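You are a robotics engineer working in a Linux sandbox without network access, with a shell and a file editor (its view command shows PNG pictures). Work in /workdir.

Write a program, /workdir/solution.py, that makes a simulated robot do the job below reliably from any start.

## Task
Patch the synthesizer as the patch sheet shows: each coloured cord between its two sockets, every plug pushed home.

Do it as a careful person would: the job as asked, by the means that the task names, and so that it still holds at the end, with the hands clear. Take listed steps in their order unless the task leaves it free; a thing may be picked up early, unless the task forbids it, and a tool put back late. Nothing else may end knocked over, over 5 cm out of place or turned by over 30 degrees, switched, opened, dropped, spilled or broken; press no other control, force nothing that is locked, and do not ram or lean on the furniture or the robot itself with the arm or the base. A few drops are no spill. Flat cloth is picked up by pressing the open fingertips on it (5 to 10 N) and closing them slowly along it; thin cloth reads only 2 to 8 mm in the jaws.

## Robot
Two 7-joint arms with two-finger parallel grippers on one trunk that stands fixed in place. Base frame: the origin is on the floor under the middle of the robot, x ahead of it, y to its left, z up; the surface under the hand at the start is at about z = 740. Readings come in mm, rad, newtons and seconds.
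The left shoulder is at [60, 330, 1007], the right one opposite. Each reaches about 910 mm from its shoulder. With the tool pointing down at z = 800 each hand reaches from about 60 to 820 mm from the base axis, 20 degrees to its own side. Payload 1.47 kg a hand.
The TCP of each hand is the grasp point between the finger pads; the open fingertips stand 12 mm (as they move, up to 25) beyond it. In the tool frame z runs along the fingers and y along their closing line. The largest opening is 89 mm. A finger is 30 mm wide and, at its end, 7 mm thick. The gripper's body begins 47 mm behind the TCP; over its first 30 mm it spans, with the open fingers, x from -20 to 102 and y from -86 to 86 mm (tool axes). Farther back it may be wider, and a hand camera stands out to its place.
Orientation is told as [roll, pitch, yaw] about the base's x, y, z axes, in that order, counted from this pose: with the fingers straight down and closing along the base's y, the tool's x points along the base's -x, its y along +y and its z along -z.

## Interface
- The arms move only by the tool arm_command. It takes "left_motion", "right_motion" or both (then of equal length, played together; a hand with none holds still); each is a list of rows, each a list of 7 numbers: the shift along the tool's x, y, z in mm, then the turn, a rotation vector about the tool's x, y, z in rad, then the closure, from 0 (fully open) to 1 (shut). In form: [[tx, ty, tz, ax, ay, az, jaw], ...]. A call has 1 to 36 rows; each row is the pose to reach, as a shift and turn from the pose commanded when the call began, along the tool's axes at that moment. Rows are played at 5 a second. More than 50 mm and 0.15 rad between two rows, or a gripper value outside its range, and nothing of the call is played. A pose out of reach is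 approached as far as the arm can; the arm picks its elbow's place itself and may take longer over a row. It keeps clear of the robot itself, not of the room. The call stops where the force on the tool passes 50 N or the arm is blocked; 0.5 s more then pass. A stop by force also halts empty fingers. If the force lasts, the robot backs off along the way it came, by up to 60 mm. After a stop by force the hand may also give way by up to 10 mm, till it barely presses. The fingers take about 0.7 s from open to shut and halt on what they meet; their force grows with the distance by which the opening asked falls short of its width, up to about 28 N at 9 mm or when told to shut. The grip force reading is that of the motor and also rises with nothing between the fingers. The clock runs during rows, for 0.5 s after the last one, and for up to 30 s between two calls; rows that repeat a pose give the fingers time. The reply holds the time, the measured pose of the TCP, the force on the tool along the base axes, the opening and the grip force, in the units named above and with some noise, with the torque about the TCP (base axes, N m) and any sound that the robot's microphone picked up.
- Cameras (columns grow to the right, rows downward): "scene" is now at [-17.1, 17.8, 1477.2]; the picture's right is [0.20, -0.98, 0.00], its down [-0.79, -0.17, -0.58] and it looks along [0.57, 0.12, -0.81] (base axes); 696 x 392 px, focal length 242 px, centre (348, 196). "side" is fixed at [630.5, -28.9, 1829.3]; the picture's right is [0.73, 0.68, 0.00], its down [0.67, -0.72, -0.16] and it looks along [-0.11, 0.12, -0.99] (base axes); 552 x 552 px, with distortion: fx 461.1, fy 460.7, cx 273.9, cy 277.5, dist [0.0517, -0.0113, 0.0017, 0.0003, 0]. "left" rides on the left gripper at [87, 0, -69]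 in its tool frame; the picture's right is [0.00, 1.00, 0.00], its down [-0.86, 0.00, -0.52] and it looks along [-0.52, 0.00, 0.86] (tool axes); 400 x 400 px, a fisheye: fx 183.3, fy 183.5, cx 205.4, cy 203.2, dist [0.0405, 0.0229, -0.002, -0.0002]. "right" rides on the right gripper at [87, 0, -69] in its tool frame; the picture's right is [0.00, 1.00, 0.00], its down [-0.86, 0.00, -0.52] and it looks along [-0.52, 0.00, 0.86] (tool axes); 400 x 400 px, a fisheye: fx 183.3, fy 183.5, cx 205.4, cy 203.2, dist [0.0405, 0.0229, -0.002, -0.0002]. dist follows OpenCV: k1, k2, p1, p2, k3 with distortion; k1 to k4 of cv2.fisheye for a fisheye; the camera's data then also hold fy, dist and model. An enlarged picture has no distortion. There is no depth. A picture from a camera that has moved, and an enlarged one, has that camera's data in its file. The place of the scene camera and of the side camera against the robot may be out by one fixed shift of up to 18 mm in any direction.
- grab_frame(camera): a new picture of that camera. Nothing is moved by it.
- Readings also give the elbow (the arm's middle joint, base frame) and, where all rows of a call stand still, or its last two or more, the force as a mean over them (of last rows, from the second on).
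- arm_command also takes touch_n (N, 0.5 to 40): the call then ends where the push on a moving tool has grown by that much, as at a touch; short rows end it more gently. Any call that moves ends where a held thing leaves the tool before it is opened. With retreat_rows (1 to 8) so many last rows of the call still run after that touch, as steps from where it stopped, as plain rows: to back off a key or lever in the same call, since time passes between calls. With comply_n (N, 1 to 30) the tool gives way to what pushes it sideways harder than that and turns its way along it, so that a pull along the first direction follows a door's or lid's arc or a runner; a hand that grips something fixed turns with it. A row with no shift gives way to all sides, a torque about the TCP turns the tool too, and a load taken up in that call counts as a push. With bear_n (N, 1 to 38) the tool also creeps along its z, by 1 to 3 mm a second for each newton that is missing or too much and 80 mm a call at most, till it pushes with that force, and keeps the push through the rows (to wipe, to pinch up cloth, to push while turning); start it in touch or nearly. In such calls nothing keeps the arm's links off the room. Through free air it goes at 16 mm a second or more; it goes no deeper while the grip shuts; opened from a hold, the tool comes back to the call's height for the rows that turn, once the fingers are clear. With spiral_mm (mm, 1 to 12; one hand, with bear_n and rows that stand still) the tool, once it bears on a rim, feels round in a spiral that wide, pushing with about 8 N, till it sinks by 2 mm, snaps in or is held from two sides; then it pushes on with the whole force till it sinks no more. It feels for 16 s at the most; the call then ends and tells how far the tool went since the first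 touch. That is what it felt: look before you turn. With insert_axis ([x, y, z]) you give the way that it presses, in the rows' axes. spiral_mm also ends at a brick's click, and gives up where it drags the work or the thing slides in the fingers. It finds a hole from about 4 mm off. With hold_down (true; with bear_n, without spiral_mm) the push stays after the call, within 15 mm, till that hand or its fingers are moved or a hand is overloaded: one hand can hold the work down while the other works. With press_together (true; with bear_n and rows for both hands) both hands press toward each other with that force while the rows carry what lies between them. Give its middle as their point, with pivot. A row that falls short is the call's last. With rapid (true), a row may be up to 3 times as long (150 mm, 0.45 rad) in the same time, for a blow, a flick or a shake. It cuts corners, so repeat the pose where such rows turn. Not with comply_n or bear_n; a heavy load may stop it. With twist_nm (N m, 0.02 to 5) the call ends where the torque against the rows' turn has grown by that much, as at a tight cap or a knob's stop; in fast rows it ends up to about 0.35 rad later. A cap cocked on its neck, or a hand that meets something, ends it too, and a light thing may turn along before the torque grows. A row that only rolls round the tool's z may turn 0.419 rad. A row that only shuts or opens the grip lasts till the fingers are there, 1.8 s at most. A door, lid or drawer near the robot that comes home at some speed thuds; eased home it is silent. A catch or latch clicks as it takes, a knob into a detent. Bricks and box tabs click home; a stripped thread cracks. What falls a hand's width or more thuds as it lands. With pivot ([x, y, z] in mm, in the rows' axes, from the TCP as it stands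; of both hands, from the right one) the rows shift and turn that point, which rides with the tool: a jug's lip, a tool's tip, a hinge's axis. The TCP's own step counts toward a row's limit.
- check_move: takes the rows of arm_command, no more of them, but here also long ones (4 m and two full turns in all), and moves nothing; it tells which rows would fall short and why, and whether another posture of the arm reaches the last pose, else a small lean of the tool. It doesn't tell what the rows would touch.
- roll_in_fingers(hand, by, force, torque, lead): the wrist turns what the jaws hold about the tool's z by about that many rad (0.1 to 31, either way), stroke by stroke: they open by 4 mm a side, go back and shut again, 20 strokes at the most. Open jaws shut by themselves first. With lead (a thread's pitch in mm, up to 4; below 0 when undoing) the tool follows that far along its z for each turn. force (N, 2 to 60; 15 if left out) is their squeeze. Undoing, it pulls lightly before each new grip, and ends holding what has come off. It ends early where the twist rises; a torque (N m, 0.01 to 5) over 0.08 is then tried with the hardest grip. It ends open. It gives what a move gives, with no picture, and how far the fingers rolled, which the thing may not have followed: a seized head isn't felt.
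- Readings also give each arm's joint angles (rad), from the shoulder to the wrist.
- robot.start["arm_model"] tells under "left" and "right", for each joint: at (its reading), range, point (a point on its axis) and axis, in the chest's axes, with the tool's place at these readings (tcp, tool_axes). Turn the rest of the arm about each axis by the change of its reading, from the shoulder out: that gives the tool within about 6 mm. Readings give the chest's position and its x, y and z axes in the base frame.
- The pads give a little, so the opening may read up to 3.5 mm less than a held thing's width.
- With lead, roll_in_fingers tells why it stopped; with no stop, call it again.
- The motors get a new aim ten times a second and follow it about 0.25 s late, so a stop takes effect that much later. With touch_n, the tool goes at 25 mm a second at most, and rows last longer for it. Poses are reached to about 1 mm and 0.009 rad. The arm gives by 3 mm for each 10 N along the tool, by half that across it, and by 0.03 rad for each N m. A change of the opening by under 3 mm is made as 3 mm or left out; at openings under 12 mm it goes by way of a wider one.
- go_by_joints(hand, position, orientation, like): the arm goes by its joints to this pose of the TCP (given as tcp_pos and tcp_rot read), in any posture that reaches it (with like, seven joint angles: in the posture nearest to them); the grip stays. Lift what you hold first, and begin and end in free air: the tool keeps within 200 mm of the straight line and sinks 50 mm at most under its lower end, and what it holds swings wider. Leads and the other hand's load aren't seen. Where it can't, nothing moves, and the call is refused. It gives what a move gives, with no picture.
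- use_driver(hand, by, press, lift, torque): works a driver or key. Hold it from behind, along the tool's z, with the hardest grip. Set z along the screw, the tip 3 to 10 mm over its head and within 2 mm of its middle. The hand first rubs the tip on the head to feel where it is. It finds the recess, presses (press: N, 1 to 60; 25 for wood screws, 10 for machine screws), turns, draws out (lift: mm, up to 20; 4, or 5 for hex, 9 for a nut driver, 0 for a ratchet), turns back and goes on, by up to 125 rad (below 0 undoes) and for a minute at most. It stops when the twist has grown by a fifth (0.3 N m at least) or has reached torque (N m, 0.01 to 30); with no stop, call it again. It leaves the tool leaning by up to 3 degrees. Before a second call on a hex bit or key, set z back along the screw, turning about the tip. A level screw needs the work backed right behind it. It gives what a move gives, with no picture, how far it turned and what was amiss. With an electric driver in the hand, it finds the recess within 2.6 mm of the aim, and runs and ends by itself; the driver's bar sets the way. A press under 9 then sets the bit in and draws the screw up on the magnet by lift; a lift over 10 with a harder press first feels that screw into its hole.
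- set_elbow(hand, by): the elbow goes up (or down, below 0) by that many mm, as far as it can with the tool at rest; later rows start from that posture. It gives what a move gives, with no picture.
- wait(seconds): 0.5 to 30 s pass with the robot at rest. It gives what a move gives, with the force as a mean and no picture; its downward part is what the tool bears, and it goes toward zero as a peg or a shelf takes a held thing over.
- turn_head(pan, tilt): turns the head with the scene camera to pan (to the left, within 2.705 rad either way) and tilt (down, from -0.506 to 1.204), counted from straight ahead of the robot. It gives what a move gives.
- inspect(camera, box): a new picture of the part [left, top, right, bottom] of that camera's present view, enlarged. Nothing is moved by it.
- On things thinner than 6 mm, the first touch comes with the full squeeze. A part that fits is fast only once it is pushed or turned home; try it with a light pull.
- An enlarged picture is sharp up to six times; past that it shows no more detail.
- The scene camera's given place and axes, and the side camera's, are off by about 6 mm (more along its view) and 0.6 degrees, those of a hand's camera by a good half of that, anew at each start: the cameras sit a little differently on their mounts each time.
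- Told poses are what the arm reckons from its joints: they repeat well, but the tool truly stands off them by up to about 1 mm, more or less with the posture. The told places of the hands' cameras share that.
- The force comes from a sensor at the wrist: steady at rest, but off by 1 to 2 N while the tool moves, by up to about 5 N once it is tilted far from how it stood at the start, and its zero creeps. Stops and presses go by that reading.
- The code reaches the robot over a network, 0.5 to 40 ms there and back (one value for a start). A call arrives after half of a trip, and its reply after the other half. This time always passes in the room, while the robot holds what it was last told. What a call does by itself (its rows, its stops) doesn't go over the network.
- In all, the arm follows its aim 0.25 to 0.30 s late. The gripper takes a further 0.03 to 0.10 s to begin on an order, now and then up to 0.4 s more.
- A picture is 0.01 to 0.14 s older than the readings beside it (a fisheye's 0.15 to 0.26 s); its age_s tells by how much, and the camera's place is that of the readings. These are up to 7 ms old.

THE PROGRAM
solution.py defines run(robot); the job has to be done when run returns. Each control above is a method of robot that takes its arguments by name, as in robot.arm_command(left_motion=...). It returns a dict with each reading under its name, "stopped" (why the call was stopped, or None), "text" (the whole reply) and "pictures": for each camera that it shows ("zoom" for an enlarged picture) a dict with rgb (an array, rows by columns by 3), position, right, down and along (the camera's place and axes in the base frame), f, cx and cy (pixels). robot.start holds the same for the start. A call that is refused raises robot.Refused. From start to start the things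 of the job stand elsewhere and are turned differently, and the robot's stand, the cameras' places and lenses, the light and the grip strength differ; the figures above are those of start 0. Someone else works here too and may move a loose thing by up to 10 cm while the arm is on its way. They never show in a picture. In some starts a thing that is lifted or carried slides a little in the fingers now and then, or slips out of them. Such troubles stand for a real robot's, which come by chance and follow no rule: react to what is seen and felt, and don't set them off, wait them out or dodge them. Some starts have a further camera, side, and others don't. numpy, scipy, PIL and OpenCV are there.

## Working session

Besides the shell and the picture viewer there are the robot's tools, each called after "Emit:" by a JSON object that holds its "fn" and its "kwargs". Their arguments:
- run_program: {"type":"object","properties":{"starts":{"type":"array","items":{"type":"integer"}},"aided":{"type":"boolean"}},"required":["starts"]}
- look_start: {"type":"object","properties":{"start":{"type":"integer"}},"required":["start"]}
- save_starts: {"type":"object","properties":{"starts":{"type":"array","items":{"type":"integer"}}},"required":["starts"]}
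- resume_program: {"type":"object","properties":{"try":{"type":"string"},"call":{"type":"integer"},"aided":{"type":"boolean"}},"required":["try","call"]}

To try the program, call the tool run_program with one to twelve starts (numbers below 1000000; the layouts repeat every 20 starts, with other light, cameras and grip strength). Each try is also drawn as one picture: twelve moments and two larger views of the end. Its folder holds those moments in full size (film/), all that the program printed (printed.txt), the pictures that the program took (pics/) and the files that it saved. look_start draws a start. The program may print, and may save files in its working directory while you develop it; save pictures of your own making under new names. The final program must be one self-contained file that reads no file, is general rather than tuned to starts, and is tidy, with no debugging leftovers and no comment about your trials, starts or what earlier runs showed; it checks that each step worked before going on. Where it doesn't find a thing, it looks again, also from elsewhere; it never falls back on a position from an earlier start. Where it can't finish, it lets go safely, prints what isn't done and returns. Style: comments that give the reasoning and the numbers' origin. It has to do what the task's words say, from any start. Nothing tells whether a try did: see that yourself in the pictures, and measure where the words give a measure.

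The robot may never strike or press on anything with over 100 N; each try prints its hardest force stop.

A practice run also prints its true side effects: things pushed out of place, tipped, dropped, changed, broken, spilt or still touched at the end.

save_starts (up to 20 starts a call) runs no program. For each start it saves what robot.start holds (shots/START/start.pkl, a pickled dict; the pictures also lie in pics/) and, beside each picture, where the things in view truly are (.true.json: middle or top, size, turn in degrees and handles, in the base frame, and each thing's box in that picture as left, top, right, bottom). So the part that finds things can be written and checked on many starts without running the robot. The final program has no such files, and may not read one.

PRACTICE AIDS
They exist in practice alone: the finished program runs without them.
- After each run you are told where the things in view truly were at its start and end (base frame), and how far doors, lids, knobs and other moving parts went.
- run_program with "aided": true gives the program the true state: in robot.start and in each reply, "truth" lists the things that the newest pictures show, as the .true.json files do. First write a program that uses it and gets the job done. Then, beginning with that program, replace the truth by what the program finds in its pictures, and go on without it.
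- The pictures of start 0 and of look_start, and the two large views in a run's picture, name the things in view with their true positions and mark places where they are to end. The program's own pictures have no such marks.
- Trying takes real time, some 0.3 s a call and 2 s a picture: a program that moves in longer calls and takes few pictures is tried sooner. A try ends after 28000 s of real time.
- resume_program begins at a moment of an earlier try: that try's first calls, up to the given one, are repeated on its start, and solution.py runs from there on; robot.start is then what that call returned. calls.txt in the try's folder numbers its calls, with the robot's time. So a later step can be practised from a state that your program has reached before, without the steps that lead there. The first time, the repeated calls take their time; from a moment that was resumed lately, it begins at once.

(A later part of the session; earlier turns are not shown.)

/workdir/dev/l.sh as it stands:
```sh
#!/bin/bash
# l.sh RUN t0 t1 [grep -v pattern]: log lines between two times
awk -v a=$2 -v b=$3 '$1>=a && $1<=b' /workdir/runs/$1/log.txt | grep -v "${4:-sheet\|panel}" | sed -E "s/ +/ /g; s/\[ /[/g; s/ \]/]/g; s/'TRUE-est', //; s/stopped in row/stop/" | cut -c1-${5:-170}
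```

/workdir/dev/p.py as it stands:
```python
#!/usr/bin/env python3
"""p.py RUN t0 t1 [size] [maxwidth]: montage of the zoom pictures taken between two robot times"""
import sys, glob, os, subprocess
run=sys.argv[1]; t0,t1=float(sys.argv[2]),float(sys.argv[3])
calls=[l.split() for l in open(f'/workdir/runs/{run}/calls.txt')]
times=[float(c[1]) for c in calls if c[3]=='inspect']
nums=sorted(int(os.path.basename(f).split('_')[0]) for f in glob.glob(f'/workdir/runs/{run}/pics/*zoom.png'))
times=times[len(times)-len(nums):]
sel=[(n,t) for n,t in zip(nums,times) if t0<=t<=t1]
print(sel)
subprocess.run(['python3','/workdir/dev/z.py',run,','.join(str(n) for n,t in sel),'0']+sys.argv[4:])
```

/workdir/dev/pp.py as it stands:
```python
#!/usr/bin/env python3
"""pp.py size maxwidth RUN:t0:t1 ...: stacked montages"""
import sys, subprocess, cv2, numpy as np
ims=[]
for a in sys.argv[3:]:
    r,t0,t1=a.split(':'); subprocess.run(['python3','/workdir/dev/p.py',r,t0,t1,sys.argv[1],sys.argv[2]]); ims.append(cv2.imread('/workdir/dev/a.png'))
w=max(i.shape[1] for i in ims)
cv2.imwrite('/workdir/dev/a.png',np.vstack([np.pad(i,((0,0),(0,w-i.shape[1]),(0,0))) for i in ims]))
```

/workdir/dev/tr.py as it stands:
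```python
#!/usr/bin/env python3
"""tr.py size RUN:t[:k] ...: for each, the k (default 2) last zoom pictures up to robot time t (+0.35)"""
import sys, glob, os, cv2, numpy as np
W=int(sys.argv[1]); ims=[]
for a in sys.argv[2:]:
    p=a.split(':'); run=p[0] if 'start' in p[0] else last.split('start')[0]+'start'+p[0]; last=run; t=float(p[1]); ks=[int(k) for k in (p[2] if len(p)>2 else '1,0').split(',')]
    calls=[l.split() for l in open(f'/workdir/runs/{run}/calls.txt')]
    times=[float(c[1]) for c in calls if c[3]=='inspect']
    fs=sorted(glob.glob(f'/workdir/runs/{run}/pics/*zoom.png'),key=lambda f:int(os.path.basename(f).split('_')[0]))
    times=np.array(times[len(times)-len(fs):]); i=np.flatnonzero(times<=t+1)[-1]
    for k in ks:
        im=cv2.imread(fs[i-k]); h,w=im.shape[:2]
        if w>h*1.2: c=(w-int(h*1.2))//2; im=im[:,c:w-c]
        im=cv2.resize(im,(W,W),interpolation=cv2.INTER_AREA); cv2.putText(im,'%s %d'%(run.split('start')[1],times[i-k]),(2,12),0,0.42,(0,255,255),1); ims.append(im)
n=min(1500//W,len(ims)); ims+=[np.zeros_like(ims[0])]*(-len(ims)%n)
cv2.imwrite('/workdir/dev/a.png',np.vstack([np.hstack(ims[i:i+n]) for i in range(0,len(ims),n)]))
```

```bash
cd /workdir && python3 dev/pp.py 400 2000 028_start1:1150:1187 028_start5:700:713 028_start5:955:976 028_start4:908:921
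```

```text
[(668, 1153.6), (669, 1155.1), (672, 1160.9), (674, 1162.3), (679, 1175.0), (683, 1186.8)]
[(435, 705.7), (437, 707.8), (440, 712.8)]
[(561, 963.2), (563, 964.5), (570, 975.9)]
[(549, 914.2), (551, 915.6), (554, 920.1)]
```

View /workdir/dev/a.png

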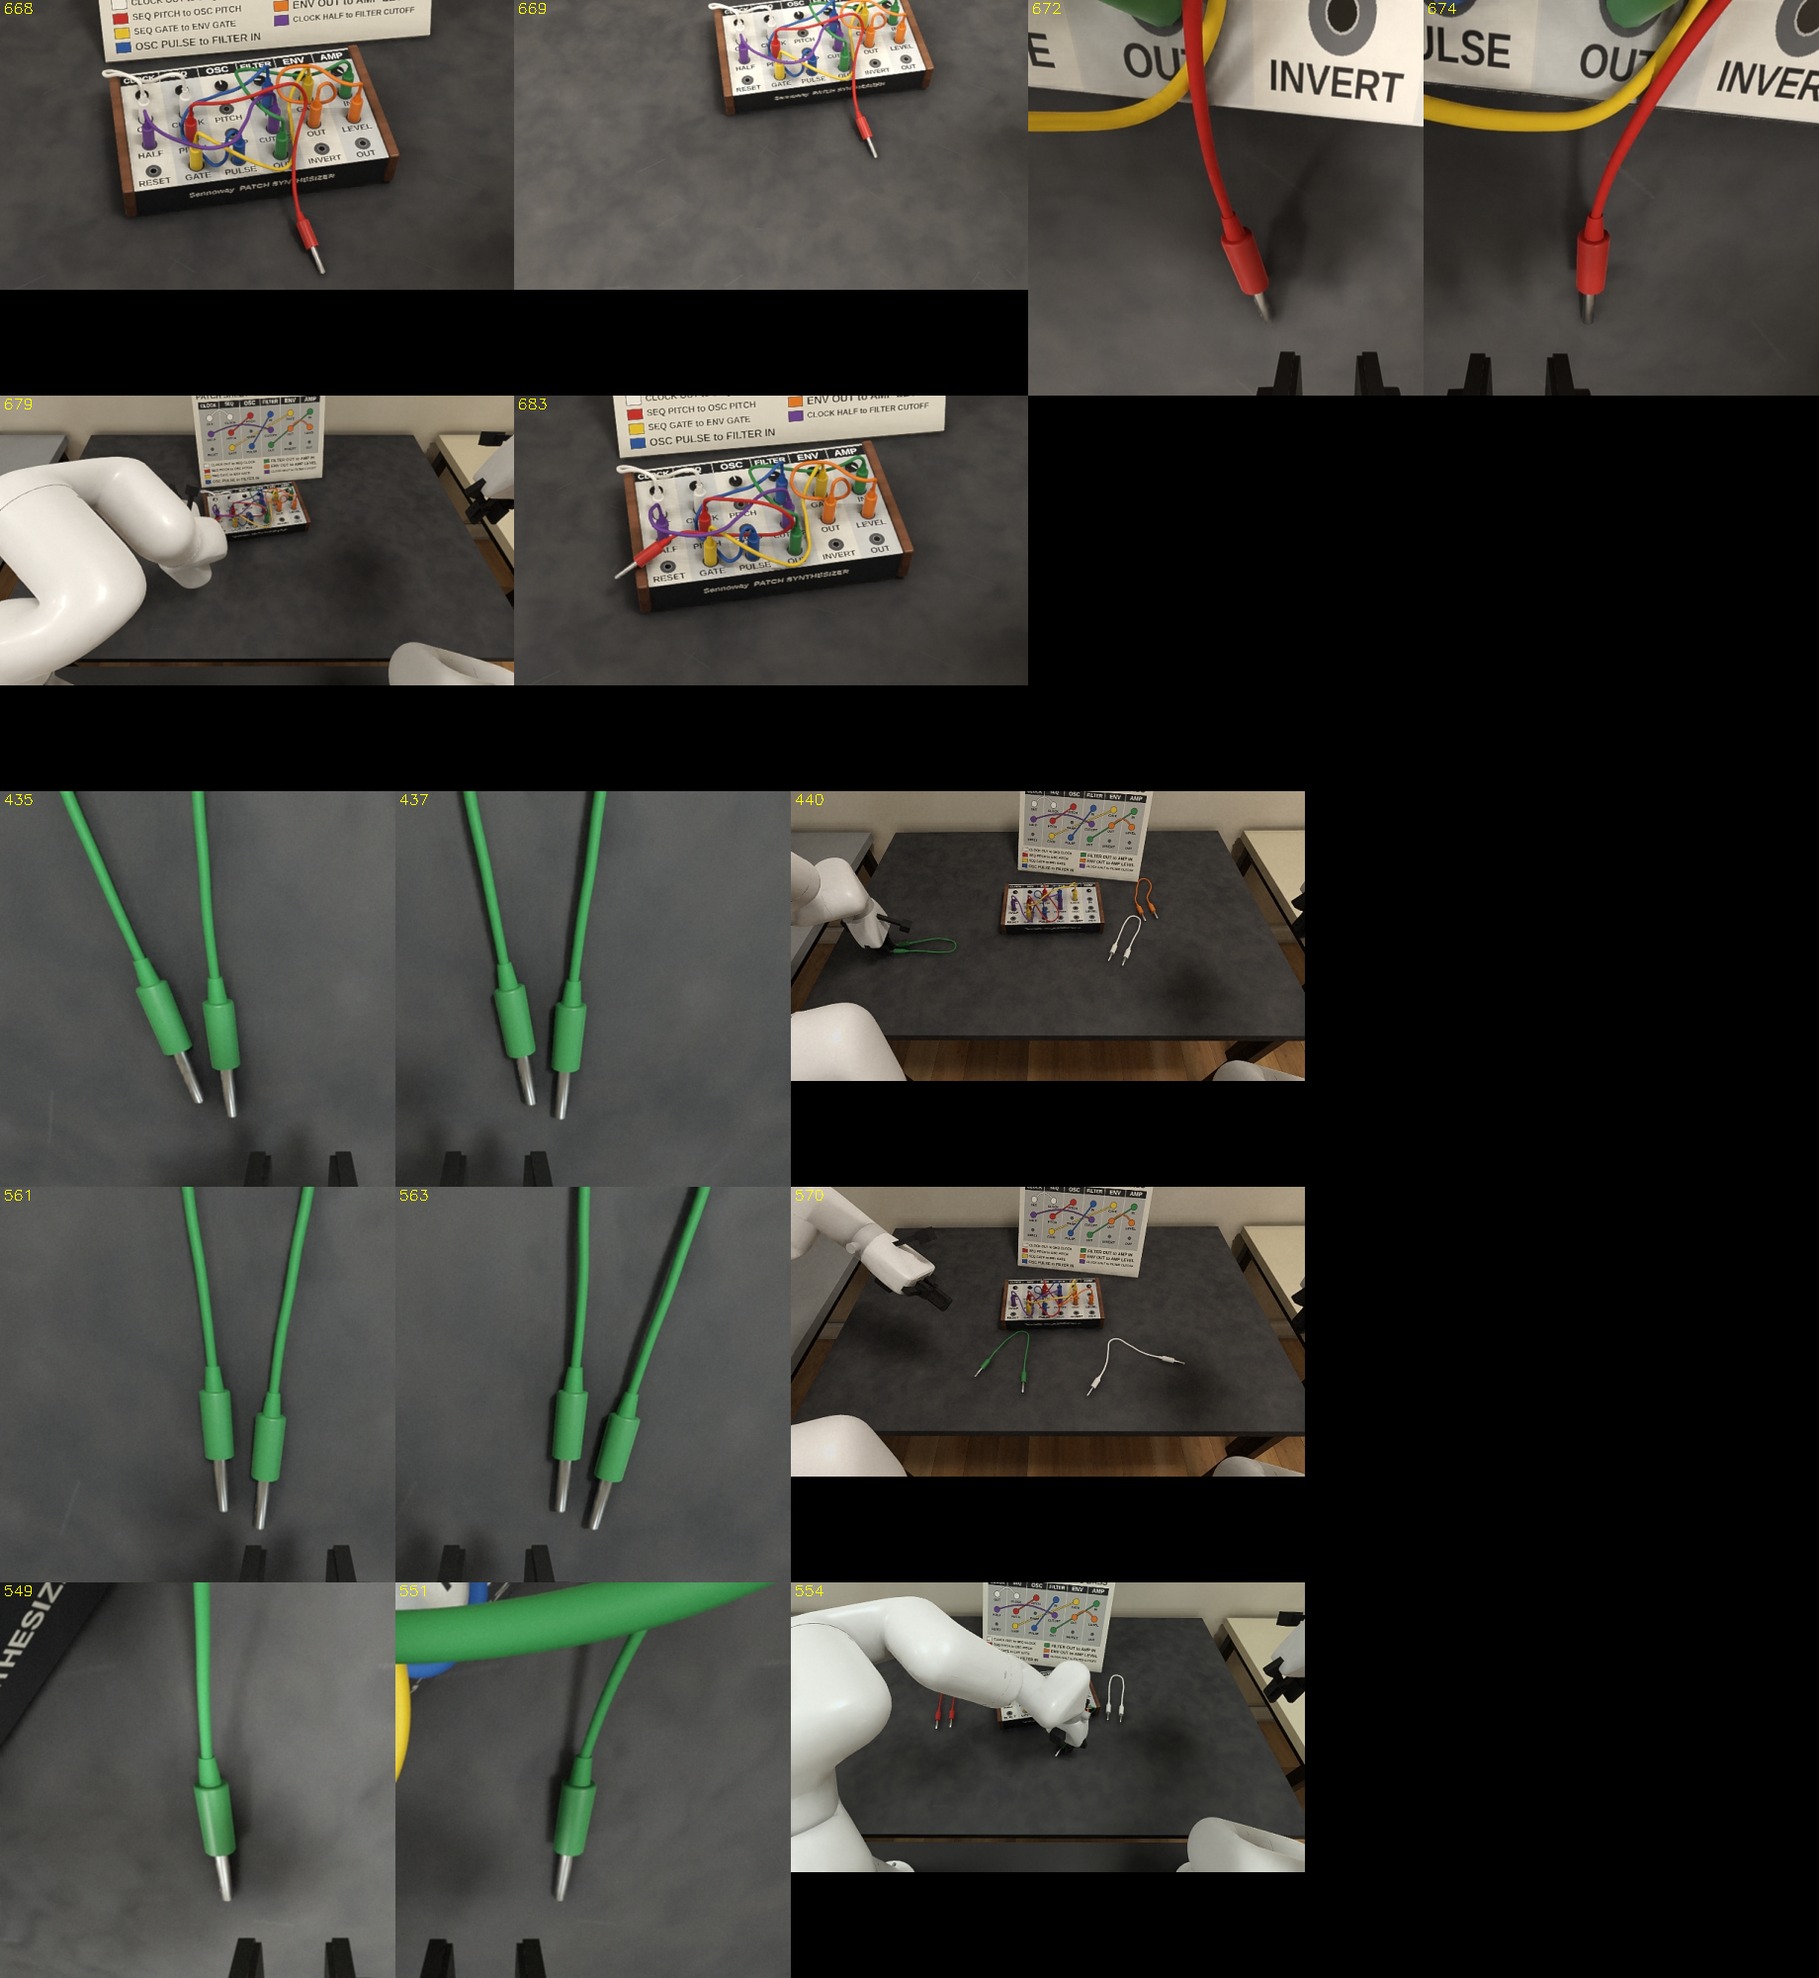

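```bash
cd /workdir && cat dev/t19.py dev/rescan.py dev/b.sh dev/res.py; cat dev/keep.py 2>/dev/null; ls dev; awk '$2=="down"' runs/028_start{0,1,2,3,4,5,7,10,11,13}/log.txt | sed -E 's/.*down +(stopped in row +[0-9]+|None)//; s/[][]/ /g' | awk '{print $3}' | sort -n | tr '\n' ' '
```

```text
from u import *; from lib import *; import time,sys,os
S0=start(0); arms={h:Arm(S0['arm_model'][h],np.array(S0['chest position'])) for h in HANDS}
PATCH=dict(white=[(0,0),(0,1)],red=[(1,1),(0,2)],yellow=[(2,1),(0,4)],blue=[(2,2),(0,3)],green=[(2,3),(0,5)],orange=[(1,4),(1,5)],purple=[(1,0),(1,3)])
def room_of(s):
    if os.path.exists(f'room{s}.pkl'): return pickle.load(open(f'room{s}.pkl','rb'))
    Z=zooms(survey(s)); P=find_panel(told(Z[2]),[630,-50],220,330); r=read_sheet(told(Z[3]),np.array([830,-30,740.]))
    sh=r[0] if r else Sheet([900,-120,740],0.); T=find_table(told(sorted(glob.glob(survey(s)+'00[1-9]_scene.png'))[0]),P)
    R=Room(P,sh,T); pickle.dump(R,open(f'room{s}.pkl','wb')); return R
def plugs_of(s):
    o=[]
    for x in truth(s):
        if 'plug' in x['name']:
            a=heading(np.radians(x['yaw']-90.)); o.append(Plug(x['name'].split()[0],x['centre'],a if a[0]<0 else -a))
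    return o
def show(p,P): return 'None' if p is None else '%s c%.1f f%d x%.1f '%(p.picker[0],p.cost,p.facing,p.grasp.z[2])+('tw%.0f H%s th%.0f r%.1f lean%.2f yaw%.0f'%(np.degrees(p.twist),p.meeting.place.round(),np.degrees(azimuth(p.meeting.z)),p.roll,p.lean,np.degrees(wrap(p.yaw))) if p.socket else 'lay %s'%p.lay[-1].place.round())
if __name__=='__main__':
  for s in map(int,sys.argv[1:]):
    R=room_of(s); P=Planner(arms,R); print('L',s,PAN[s])
    for pl in plugs_of(s)[::2]:
        t=time.time(); a,b=PATCH[pl.colour]; way,c=P.landing(a,b,pl.colour); o=[]
        for h in HANDS:
            if P.reach(h,pl.middle)>800: continue
            for pk in P.picks(h,pl,False):
                p=P.transfer(pk,pl,a,None,way) if P.reach(OTHER[h],R.panel.socket(*a))<800 else None
                o.append(p)
        o=[p for p in o if p]; best=min(o,key=lambda p:p.cost+20*(not p.socket)) if o else None
        p2=Plug(pl.colour,R.panel.socket(*a)*[1,1,0]+170*heading(way)+747*UP,heading(way)); R.plugged[a]=pl.colour; o=[]
        for h in HANDS:
            if P.reach(h,p2.middle)>800 or P.reach(OTHER[h],R.panel.socket(*b))>800: continue
            for pk in P.picks(h,p2,True): o.append(P.transfer(pk,p2,b,R.anchor(a),azimuth(R.panel.socket(*a)-R.panel.socket(*b))))
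        o=[p for p in o if p]; b2=min(o,key=lambda p:p.cost) if o else None; R.plugged[b]=pl.colour
        print(' ',pl.colour[0],'way%.0f c%.1f |'%(np.degrees(way),c),show(best,P),'|',show(b2,P),'%.0fs'%(time.time()-t),flush=True)
"""rescan.py RUN:t ...: repeat the scan of that step offline with the present code"""
import sys,glob,os,re,numpy as np; sys.path.insert(0,'/workdir/dev')
from u import load
G={'__name__':'sol'}; exec(open('/workdir/dev/lib.py').read()+open('/workdir/dev/dbg.py').read(),G); globals().update({k:v for k,v in G.items() if not k.startswith('__')})
G['log']=lambda *a:None
def state(run,t):
    L=[l for l in open(f'/workdir/runs/{run}/log.txt')]; i=[i for i,l in enumerate(L) if '---- call' in l and float(l.split()[0])<=t+0.5][-1]
    t=float(L[i].split()[0]); n=int(L[i].split()[-1])
    p=G['_Unpickler'](open(f'/workdir/runs/{run}/state_{n}.pkl','rb')).load(); p.body.reading={'t':t}
    calls=[l.split() for l in open(f'/workdir/runs/{run}/calls.txt')]; ns=[int(c[0]) for c in calls if c[3]=='inspect']
    fs=sorted(glob.glob(f'/workdir/runs/{run}/pics/*zoom.png'),key=lambda f:int(os.path.basename(f).split('_')[0]))
    fs=[f for f,k in zip(fs,ns) if k>n]; it=iter(fs); cam=p.body.camera('scene')
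    p.body.look=lambda *a:View(load(next(it)),cam.place,cam.axes).fixed(p.body.fix['scene'])
    return p,next((l for l in L[i:] if ' scan' in l),'')
if __name__=='__main__':
  for a in sys.argv[1:]:
    r,t=a.split(':'); run=r if 'start' in r else run.split('start')[0]+'start'+r
    p,old=state(run,float(t)); p.review(); room=p.room
    colours=[c for c in p.patch if p.open_sockets(c) and p.failures[c]<7]; begun=next((c for c in colours if p.fast_socket(c)),None)
    if begun: x,y,_=room.panel.socket(*p.fast_socket(begun)); colours=[begun]; tiles=[(x-90,y,200,280)]
    else: x,y,_=room.panel.middle; tiles=[(x+dx,y+dy,170,250) for dx in (-170,130) for dy in (-460,0,460) if dx<0 or dy]
    try: new=p.scan(colours,tiles)
    except Exception as e: print(a,'ERR',e); continue
    old=[(m[0],*map(float,m[1:])) for m in re.findall(r'(\w)\((-?\d+),(-?\d+),(-?\d+)\|([\d.]+)',old)]
    new=[(q.colour[0],*q.middle[:2].round().tolist(),round(np.degrees(azimuth(q.axis))),round(q.score,2)) for q in new]
    same=lambda a,b:a[0]==b[0] and np.hypot(a[1]-b[1],a[2]-b[2])<6
    print(a,len(old),len(new),'lost',[o for o in old if not any(same(o,n) for n in new)],'new',[n for n in new if not any(same(o,n) for o in old)],flush=True)
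#!/bin/bash
# dev/lib.py = all of src. 's': solution.py without the DBG lines; 'd [steps]': with them (+snapshots);
# 'r RUN CALL [steps]': resume from a snapshot; '-': debug build plus stdin
cd /workdir; cat src/*.py > dev/lib.py
case "$1" in
-) cat dev/lib.py dev/dbg.py - > solution.py;;
d) cat dev/lib.py dev/dbg.py > solution.py; [ -n "$2" ] && echo "MOST_STEPS = $2" >> solution.py;;
r) cat dev/lib.py dev/dbg.py > solution.py; echo "RESUME = '/workdir/runs/$2/state_$3.pkl'" >> solution.py; [ -n "$4" ] && echo "MOST_STEPS = $4" >> solution.py;;
s) grep -v '# DBG$' dev/lib.py > solution.py;;
esac; true

def resumed(robot, n):
    import pickle
    first = robot.start
    class R:
        start = pickle.load(open('/workdir/shots/%d/start.pkl' % n,'rb'))
        def __getattr__(s, k): return getattr(robot, k)
    body = Body(R()); body.reading = first
    return body
a.png
b.png
b.sh
base.py
cal_obs.pkl
dbg.py
ins.py
l.sh
lib.py
lib_old.py
m.py
mk.sh
o1.txt
o2.txt
p.py
pp.py
res.py
rescan.py
room0.pkl
room1.pkl
room13.pkl
room16.pkl
room17.pkl
room19.pkl
room2.pkl
room3.pkl
room4.pkl
room5.pkl
room6.pkl
room8.pkl
room9.pkl
sc0.png
sc1.png
sc2.png
sc3.png
sc4.png
sheet.py
src_016
src_021
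src_024
st.py
t1.py
t10.py
t11.py
t12.py
t13.py
t14.py
t15.py
t16.py
t17.py
t18.py
t19.py
t2.py
t20.py
t3.py
t4.py
t5.py
t6.py
t7.py
t8.py
t9.py
top0.png
top1.png
top2.png
tr.py
u.py
z.py
-1.44 -1. -0.9 -0.77 -0.77 -0.77 -0.7 -0.7 -0.67 -0.64 -0.6 -0.6 -0.6 -0.6 -0.57 -0.5 -0.5 -0.5 -0.5 -0.48 -0.47 -0.47 -0.4 -0.4 -0.4 -0.4 -0.4 -0.4 -0.38 -0.37 -0.37 -0.37 -0.37 -0.37 -0.37 -0.3 -0.3 -0.3 -0.3 -0.3 -0.27 -0.27 -0.27 -0.2 -0.2 -0.2 -0.2 -0.2 -0.18 -0.17 -0.17 -0.17 -0.17 -0.12 -0.1 -0.1 -0.1 -0.1 -0.1 -0.1 -0.1 -0.1 -0.1 -0.1 -0.1 -0.1 -0.1 -0.1 -0.1 -0.1 -0.1 -0.08 -0.08 -0.07 -0.07 -0.07 -0.07 -0.07 -0.07 -0.03 0. 0. 0. 0. 0. 0. 0. 0. 0. 0. 0. 0.02 0.03 0.03 0.03 0.03 0.1 0.1 0.1 0.1 0.1 0.1 0.1 0.1 0.1 0.13 0.13 0.13 0.13 0.13 0.17 0.2 0.2 0.2 0.2 0.23 0.23 0.23 0.23 0.3 0.3 0.3 0.3 0.3 0.3 0.3 0.3 0.3 0.3 0.3 0.3 0.3 0.33 0.33 0.34 0.4 0.4 0.43 0.43 0.6 0.6 0.6 0.63 0.7 0.7 0.72 0.73 0.8 0.8 0.83 0.83 0.9 0.9 1.1 3.22 6.1 7.32 9.63 13.02 14. 
```

```bash
cd /workdir && cp -r src dev/src_028; for s in 0 1 2 4 5 7 10 11 13; do awk -v s=$s '$2=="stop" && $4!=4 && $4!=5 {print s": "$0}' runs/028_start$s/log.txt | sed -E 's/ +/ /g' | cut -c1-175; done; cat dev/dbg.py; cat dev/u.py | head -40
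```

```text
1: 1174.9 stop left None [572.7 195.3 878.5] [-4.49 -8.1 -0.28] [-0.4 1. -1.1] row 16 (left hand): the held thing left the tool; the commanded pose 
4: 896.7 stop right None [517.9 -33.8 844.1] [0.37 0.03 2. ] [-1.8 -1.6 1.7] row 3 (right hand): the force on the tool passed its limit at 50 N (t
5: 975.9 stop left None [ 443.9 243.8 1023.2] [ -2.38 136.27 21.23] [0.7 0. 0.2] row 8 (left hand): the held thing left the tool; the commanded pose i
11: 1030.7 stop right None [660.4 80.4 848. ] [1.52 1.03 1.6 ] [-0.7 -1.7 1.5] row 3 (right hand): the arm was blocked; the commanded pose is now th
11: 1121.4 stop right None [658.6 78.6 847.7] [0.58 0.15 2.54] [-0.4 -2. 1. ] row 3 (right hand): the arm was blocked; the commanded pose is now th


# ---- development only: state snapshots so that a try can be resumed at any step
import pickle, os
class Counted:
    def __init__(self, robot, n):
        self.r, self.n, self.start, self.Refused = robot, n, robot.start, robot.Refused
    def __getattr__(self, name):
        def call(**k):
            self.n += 1
            return getattr(self.r, name)(**k)
        return call
def _keep(self):
    robot, self.body.robot = self.body.robot, None
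    reading, self.body.reading = self.body.reading, None
    pickle.dump(self, open("state_%d.pkl" % robot.n, "wb"))
    self.body.robot, self.body.reading = robot, reading
    self.log("---- call", robot.n)
Patcher.keep = _keep
class _Unpickler(pickle.Unpickler):
    def find_class(self, module, name):
        return globals()[name] if name in ("Patcher", "Body", "Arm", "Pose", "Room", "Panel", "Sheet", "Planner", "Plug") else super().find_class(module, name)
class _Pickler(pickle.Pickler):
    pass
def restore(robot, path):
    p = _Unpickler(open(path, "rb")).load()
    p.body.robot, p.body.reading = Counted(robot, int(path.split("_")[-1][:-4])), robot.start
    return p
import sys, types
_m = sys.modules.setdefault("patchsol", types.ModuleType("patchsol"))
for _c in (Patcher, Body, Arm, Pose, Room, Panel, Sheet, Planner, Plug):
    _c.__module__ = "patchsol"; setattr(_m, _c.__name__, _c)
RESUME = None
def run(robot):
    p = restore(robot, RESUME) if RESUME else Patcher(Counted(robot, 0))
    try:
        p.work()
    except Trouble as trouble:
        print("Not done:", trouble)
import json, cv2, numpy as np
def load(path):
    p=json.load(open(path[:-4]+'.json'))
    for k in ('position','right','down','along','dist'):
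        if k in p: p[k]=np.array(p[k],float)
    p['rgb']=cv2.imread(path)[:,:,::-1].copy()
    return p
def ray(p,uv):
    uv=np.atleast_2d(np.array(uv,float))
    x=(uv[:,0]-p['cx'])/p['f']; y=(uv[:,1]-p['cy'])/p.get('fy',p['f'])
    if p.get('model')=='fisheye':
        td=np.hypot(x,y); t=td.copy(); k=p['dist']
        for _ in range(10): t=td/(1+k[0]*t**2+k[1]*t**4+k[2]*t**6+k[3]*t**8)
        s=np.sin(t)/np.maximum(td,1e-9); d=np.c_[x*s,y*s,np.cos(t)]
    else: d=np.c_[x,y,np.ones(len(x))]
    d=d@np.array([p['right'],p['down'],p['along']]); return d/np.linalg.norm(d,axis=1)[:,None]
def onz(p,uv,z):
    d=ray(p,uv); return p['position']+d*((z-p['position'][2])/d[:,2])[:,None]
def tri(obs):
    A=np.zeros((3,3));b=np.zeros(3)
    for p,uv in obs:
        d=ray(p,uv)[0];M=np.eye(3)-np.outer(d,d);A+=M;b+=M@p['position']
    return np.linalg.solve(A,b)
import glob
def survey(s): return f'/workdir/runs/009_start{s}/pics/' if s<12 else f'/workdir/runs/010_start{s}/pics/'
def truth(s):
    T=json.load(open(glob.glob(f'/workdir/shots/{s}/pics/*scene.true.json')[0])); return T['things'] if isinstance(T,dict) else T
def save(name,ims,cols,sc=1):
    ims=[cv2.resize(np.clip(i,0,255).astype('u1'),None,fx=sc,fy=sc,interpolation=cv2.INTER_AREA if sc<1 else cv2.INTER_CUBIC) for i in ims]
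    ims=[np.dstack([i]*3) if i.ndim==2 else i for i in ims]
    H=max(i.shape[0] for i in ims);W=max(i.shape[1] for i in ims); rows=(len(ims)+cols-1)//cols
    o=np.zeros((rows*H,cols*W,3),np.uint8)
    for k,i in enumerate(ims): o[k//cols*H:k//cols*H+i.shape[0],k%cols*W:k%cols*W+i.shape[1]]=i
    cv2.imwrite('/workdir/dev/'+name+'.png',o[:,:,::-1])
np.set_printoptions(precision=2,suppress=True,linewidth=170)
def zooms(d): return sorted(glob.glob(d+'/*zoom.png'))
import pickle
def start(s): return pickle.load(open(f'/workdir/shots/{s}/start.pkl','rb'))
PAN=[(546,10,.02),(577,-39,.16),(563,52,.04),(632,-2,-.14),(560,2,.18),(658,6,.02),(594,-144,.1),(578,71,.18),(599,-72,-.04),(649,-69,-.14),(548,-39,-.1),(655,6,-.28),(610,-56,.04),(472,-12,0),(579,10,-.14),(571,-97,.22),(561,-21,.18),(655,-37,-.34),(623,-33,-.08),(685,-163,.3)]
def told(pic):
```

```bash
cd /workdir && dev/l.sh 028_start16 857 995 'nudge\|standing\|note' 130 | grep -v "^ *[0-9.]* stop" | head -30; python3 dev/tr.py 400 028_start16:905:1,2,3,4,5
```

```text
 857.1 ---- call 480
 857.1 track scene 0.6 1.97
 857.1 UNPLUG red
 863.3 track right 0.37 0.0
 871.5 regrip 13.6 [-0.5 -1.6 3.4]
 888.1 SNAG 0 [555. 33.3 905.5] [-2.1 -0.3 -2.2] [-0.66 -2. 2.22]
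 893.4 SNAG 1 [559.2 63. 887.2] [-2.3 -2.8 -2.] [-3.13 -1.76 2.05]
 900.7 SNAG 2 [549.9 14. 910.9] [-1.9 0.6 -2.7] [0.32 -1.93 2.73]
 907.0 SNAG 3 [521.3 52.2 905.1] [1.8 -2.4 -1.2] [-2.02 2.21 1.23]
 913.9 SNAG 4 [554.5 4.6 907.8] [-2.6 1.5 -3.1] [1.12 -2.75 3.13]
 920.8 SNAG 5 [491.3 13.1 910.3] [1. -0.5 -3.] [-0.24 1.13 2.99]
 927.5 SNAG 6 [558.7 3.5 899.4] [-2.2 0.8 -1.8] [0.49 -2.25 1.85]
 934.4 SNAG 7 [499. -40.2 888.9] [0.7 4.1 -2.7] [4.24 0.12 2.57]
 942.4 SNAG 8 [557.6 9.3 900.8] [-1.9 -0.2 -1.8] [-0.42 -1.77 1.89]
 950.9 SNAG 9 [551.3 -39.7 945.2] [-1.6 2.2 -4.1] [2.1 -1.72 4.1]
 957.1 SNAG 10 [5.603e+02 5.000e-01 9.310e+02] [1.3 -2.8 -2.3] [-2.44 1.85 2.34]
 964.9 SNAG 11 [592.6 -41.2 944.8] [-2.7 1.5 -3.3] [1.24 -2.7 3.4]
 970.6 SNAG 12 [571.4 -19.7 929.] [1.4 -2.6 -3.3] [-2.14 2. 3.32]
 977.6 SNAG 13 [625.3 -19.3 921.3] [-4.3 1.5 -2.7] [1.08 -4.24 2.99]
 983.6 TROUBLE the right hand is caught in a cord
 993.1 ---- call 573
 993.1 track scene 0.05 179.21
 993.1 LEFT purple (1, 3)
 993.1 LEFT purple (1, 0)
 993.1 LEFT yellow (2, 1)
 993.1 LEFT yellow (0, 4)
 993.1 LEFT orange (1, 4)
 993.1 LEFT orange (1, 5)
 993.1 scan w(583,-260,-175|0.93) g(474,426,154|0.90) g(491,462,154|0.90) b(609,204,160|0.87) o(384,-363,-16|0.85) o(472,-70,-18|0
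 993.1 PLAN orange (1, 4) right c11.0 f-1
```

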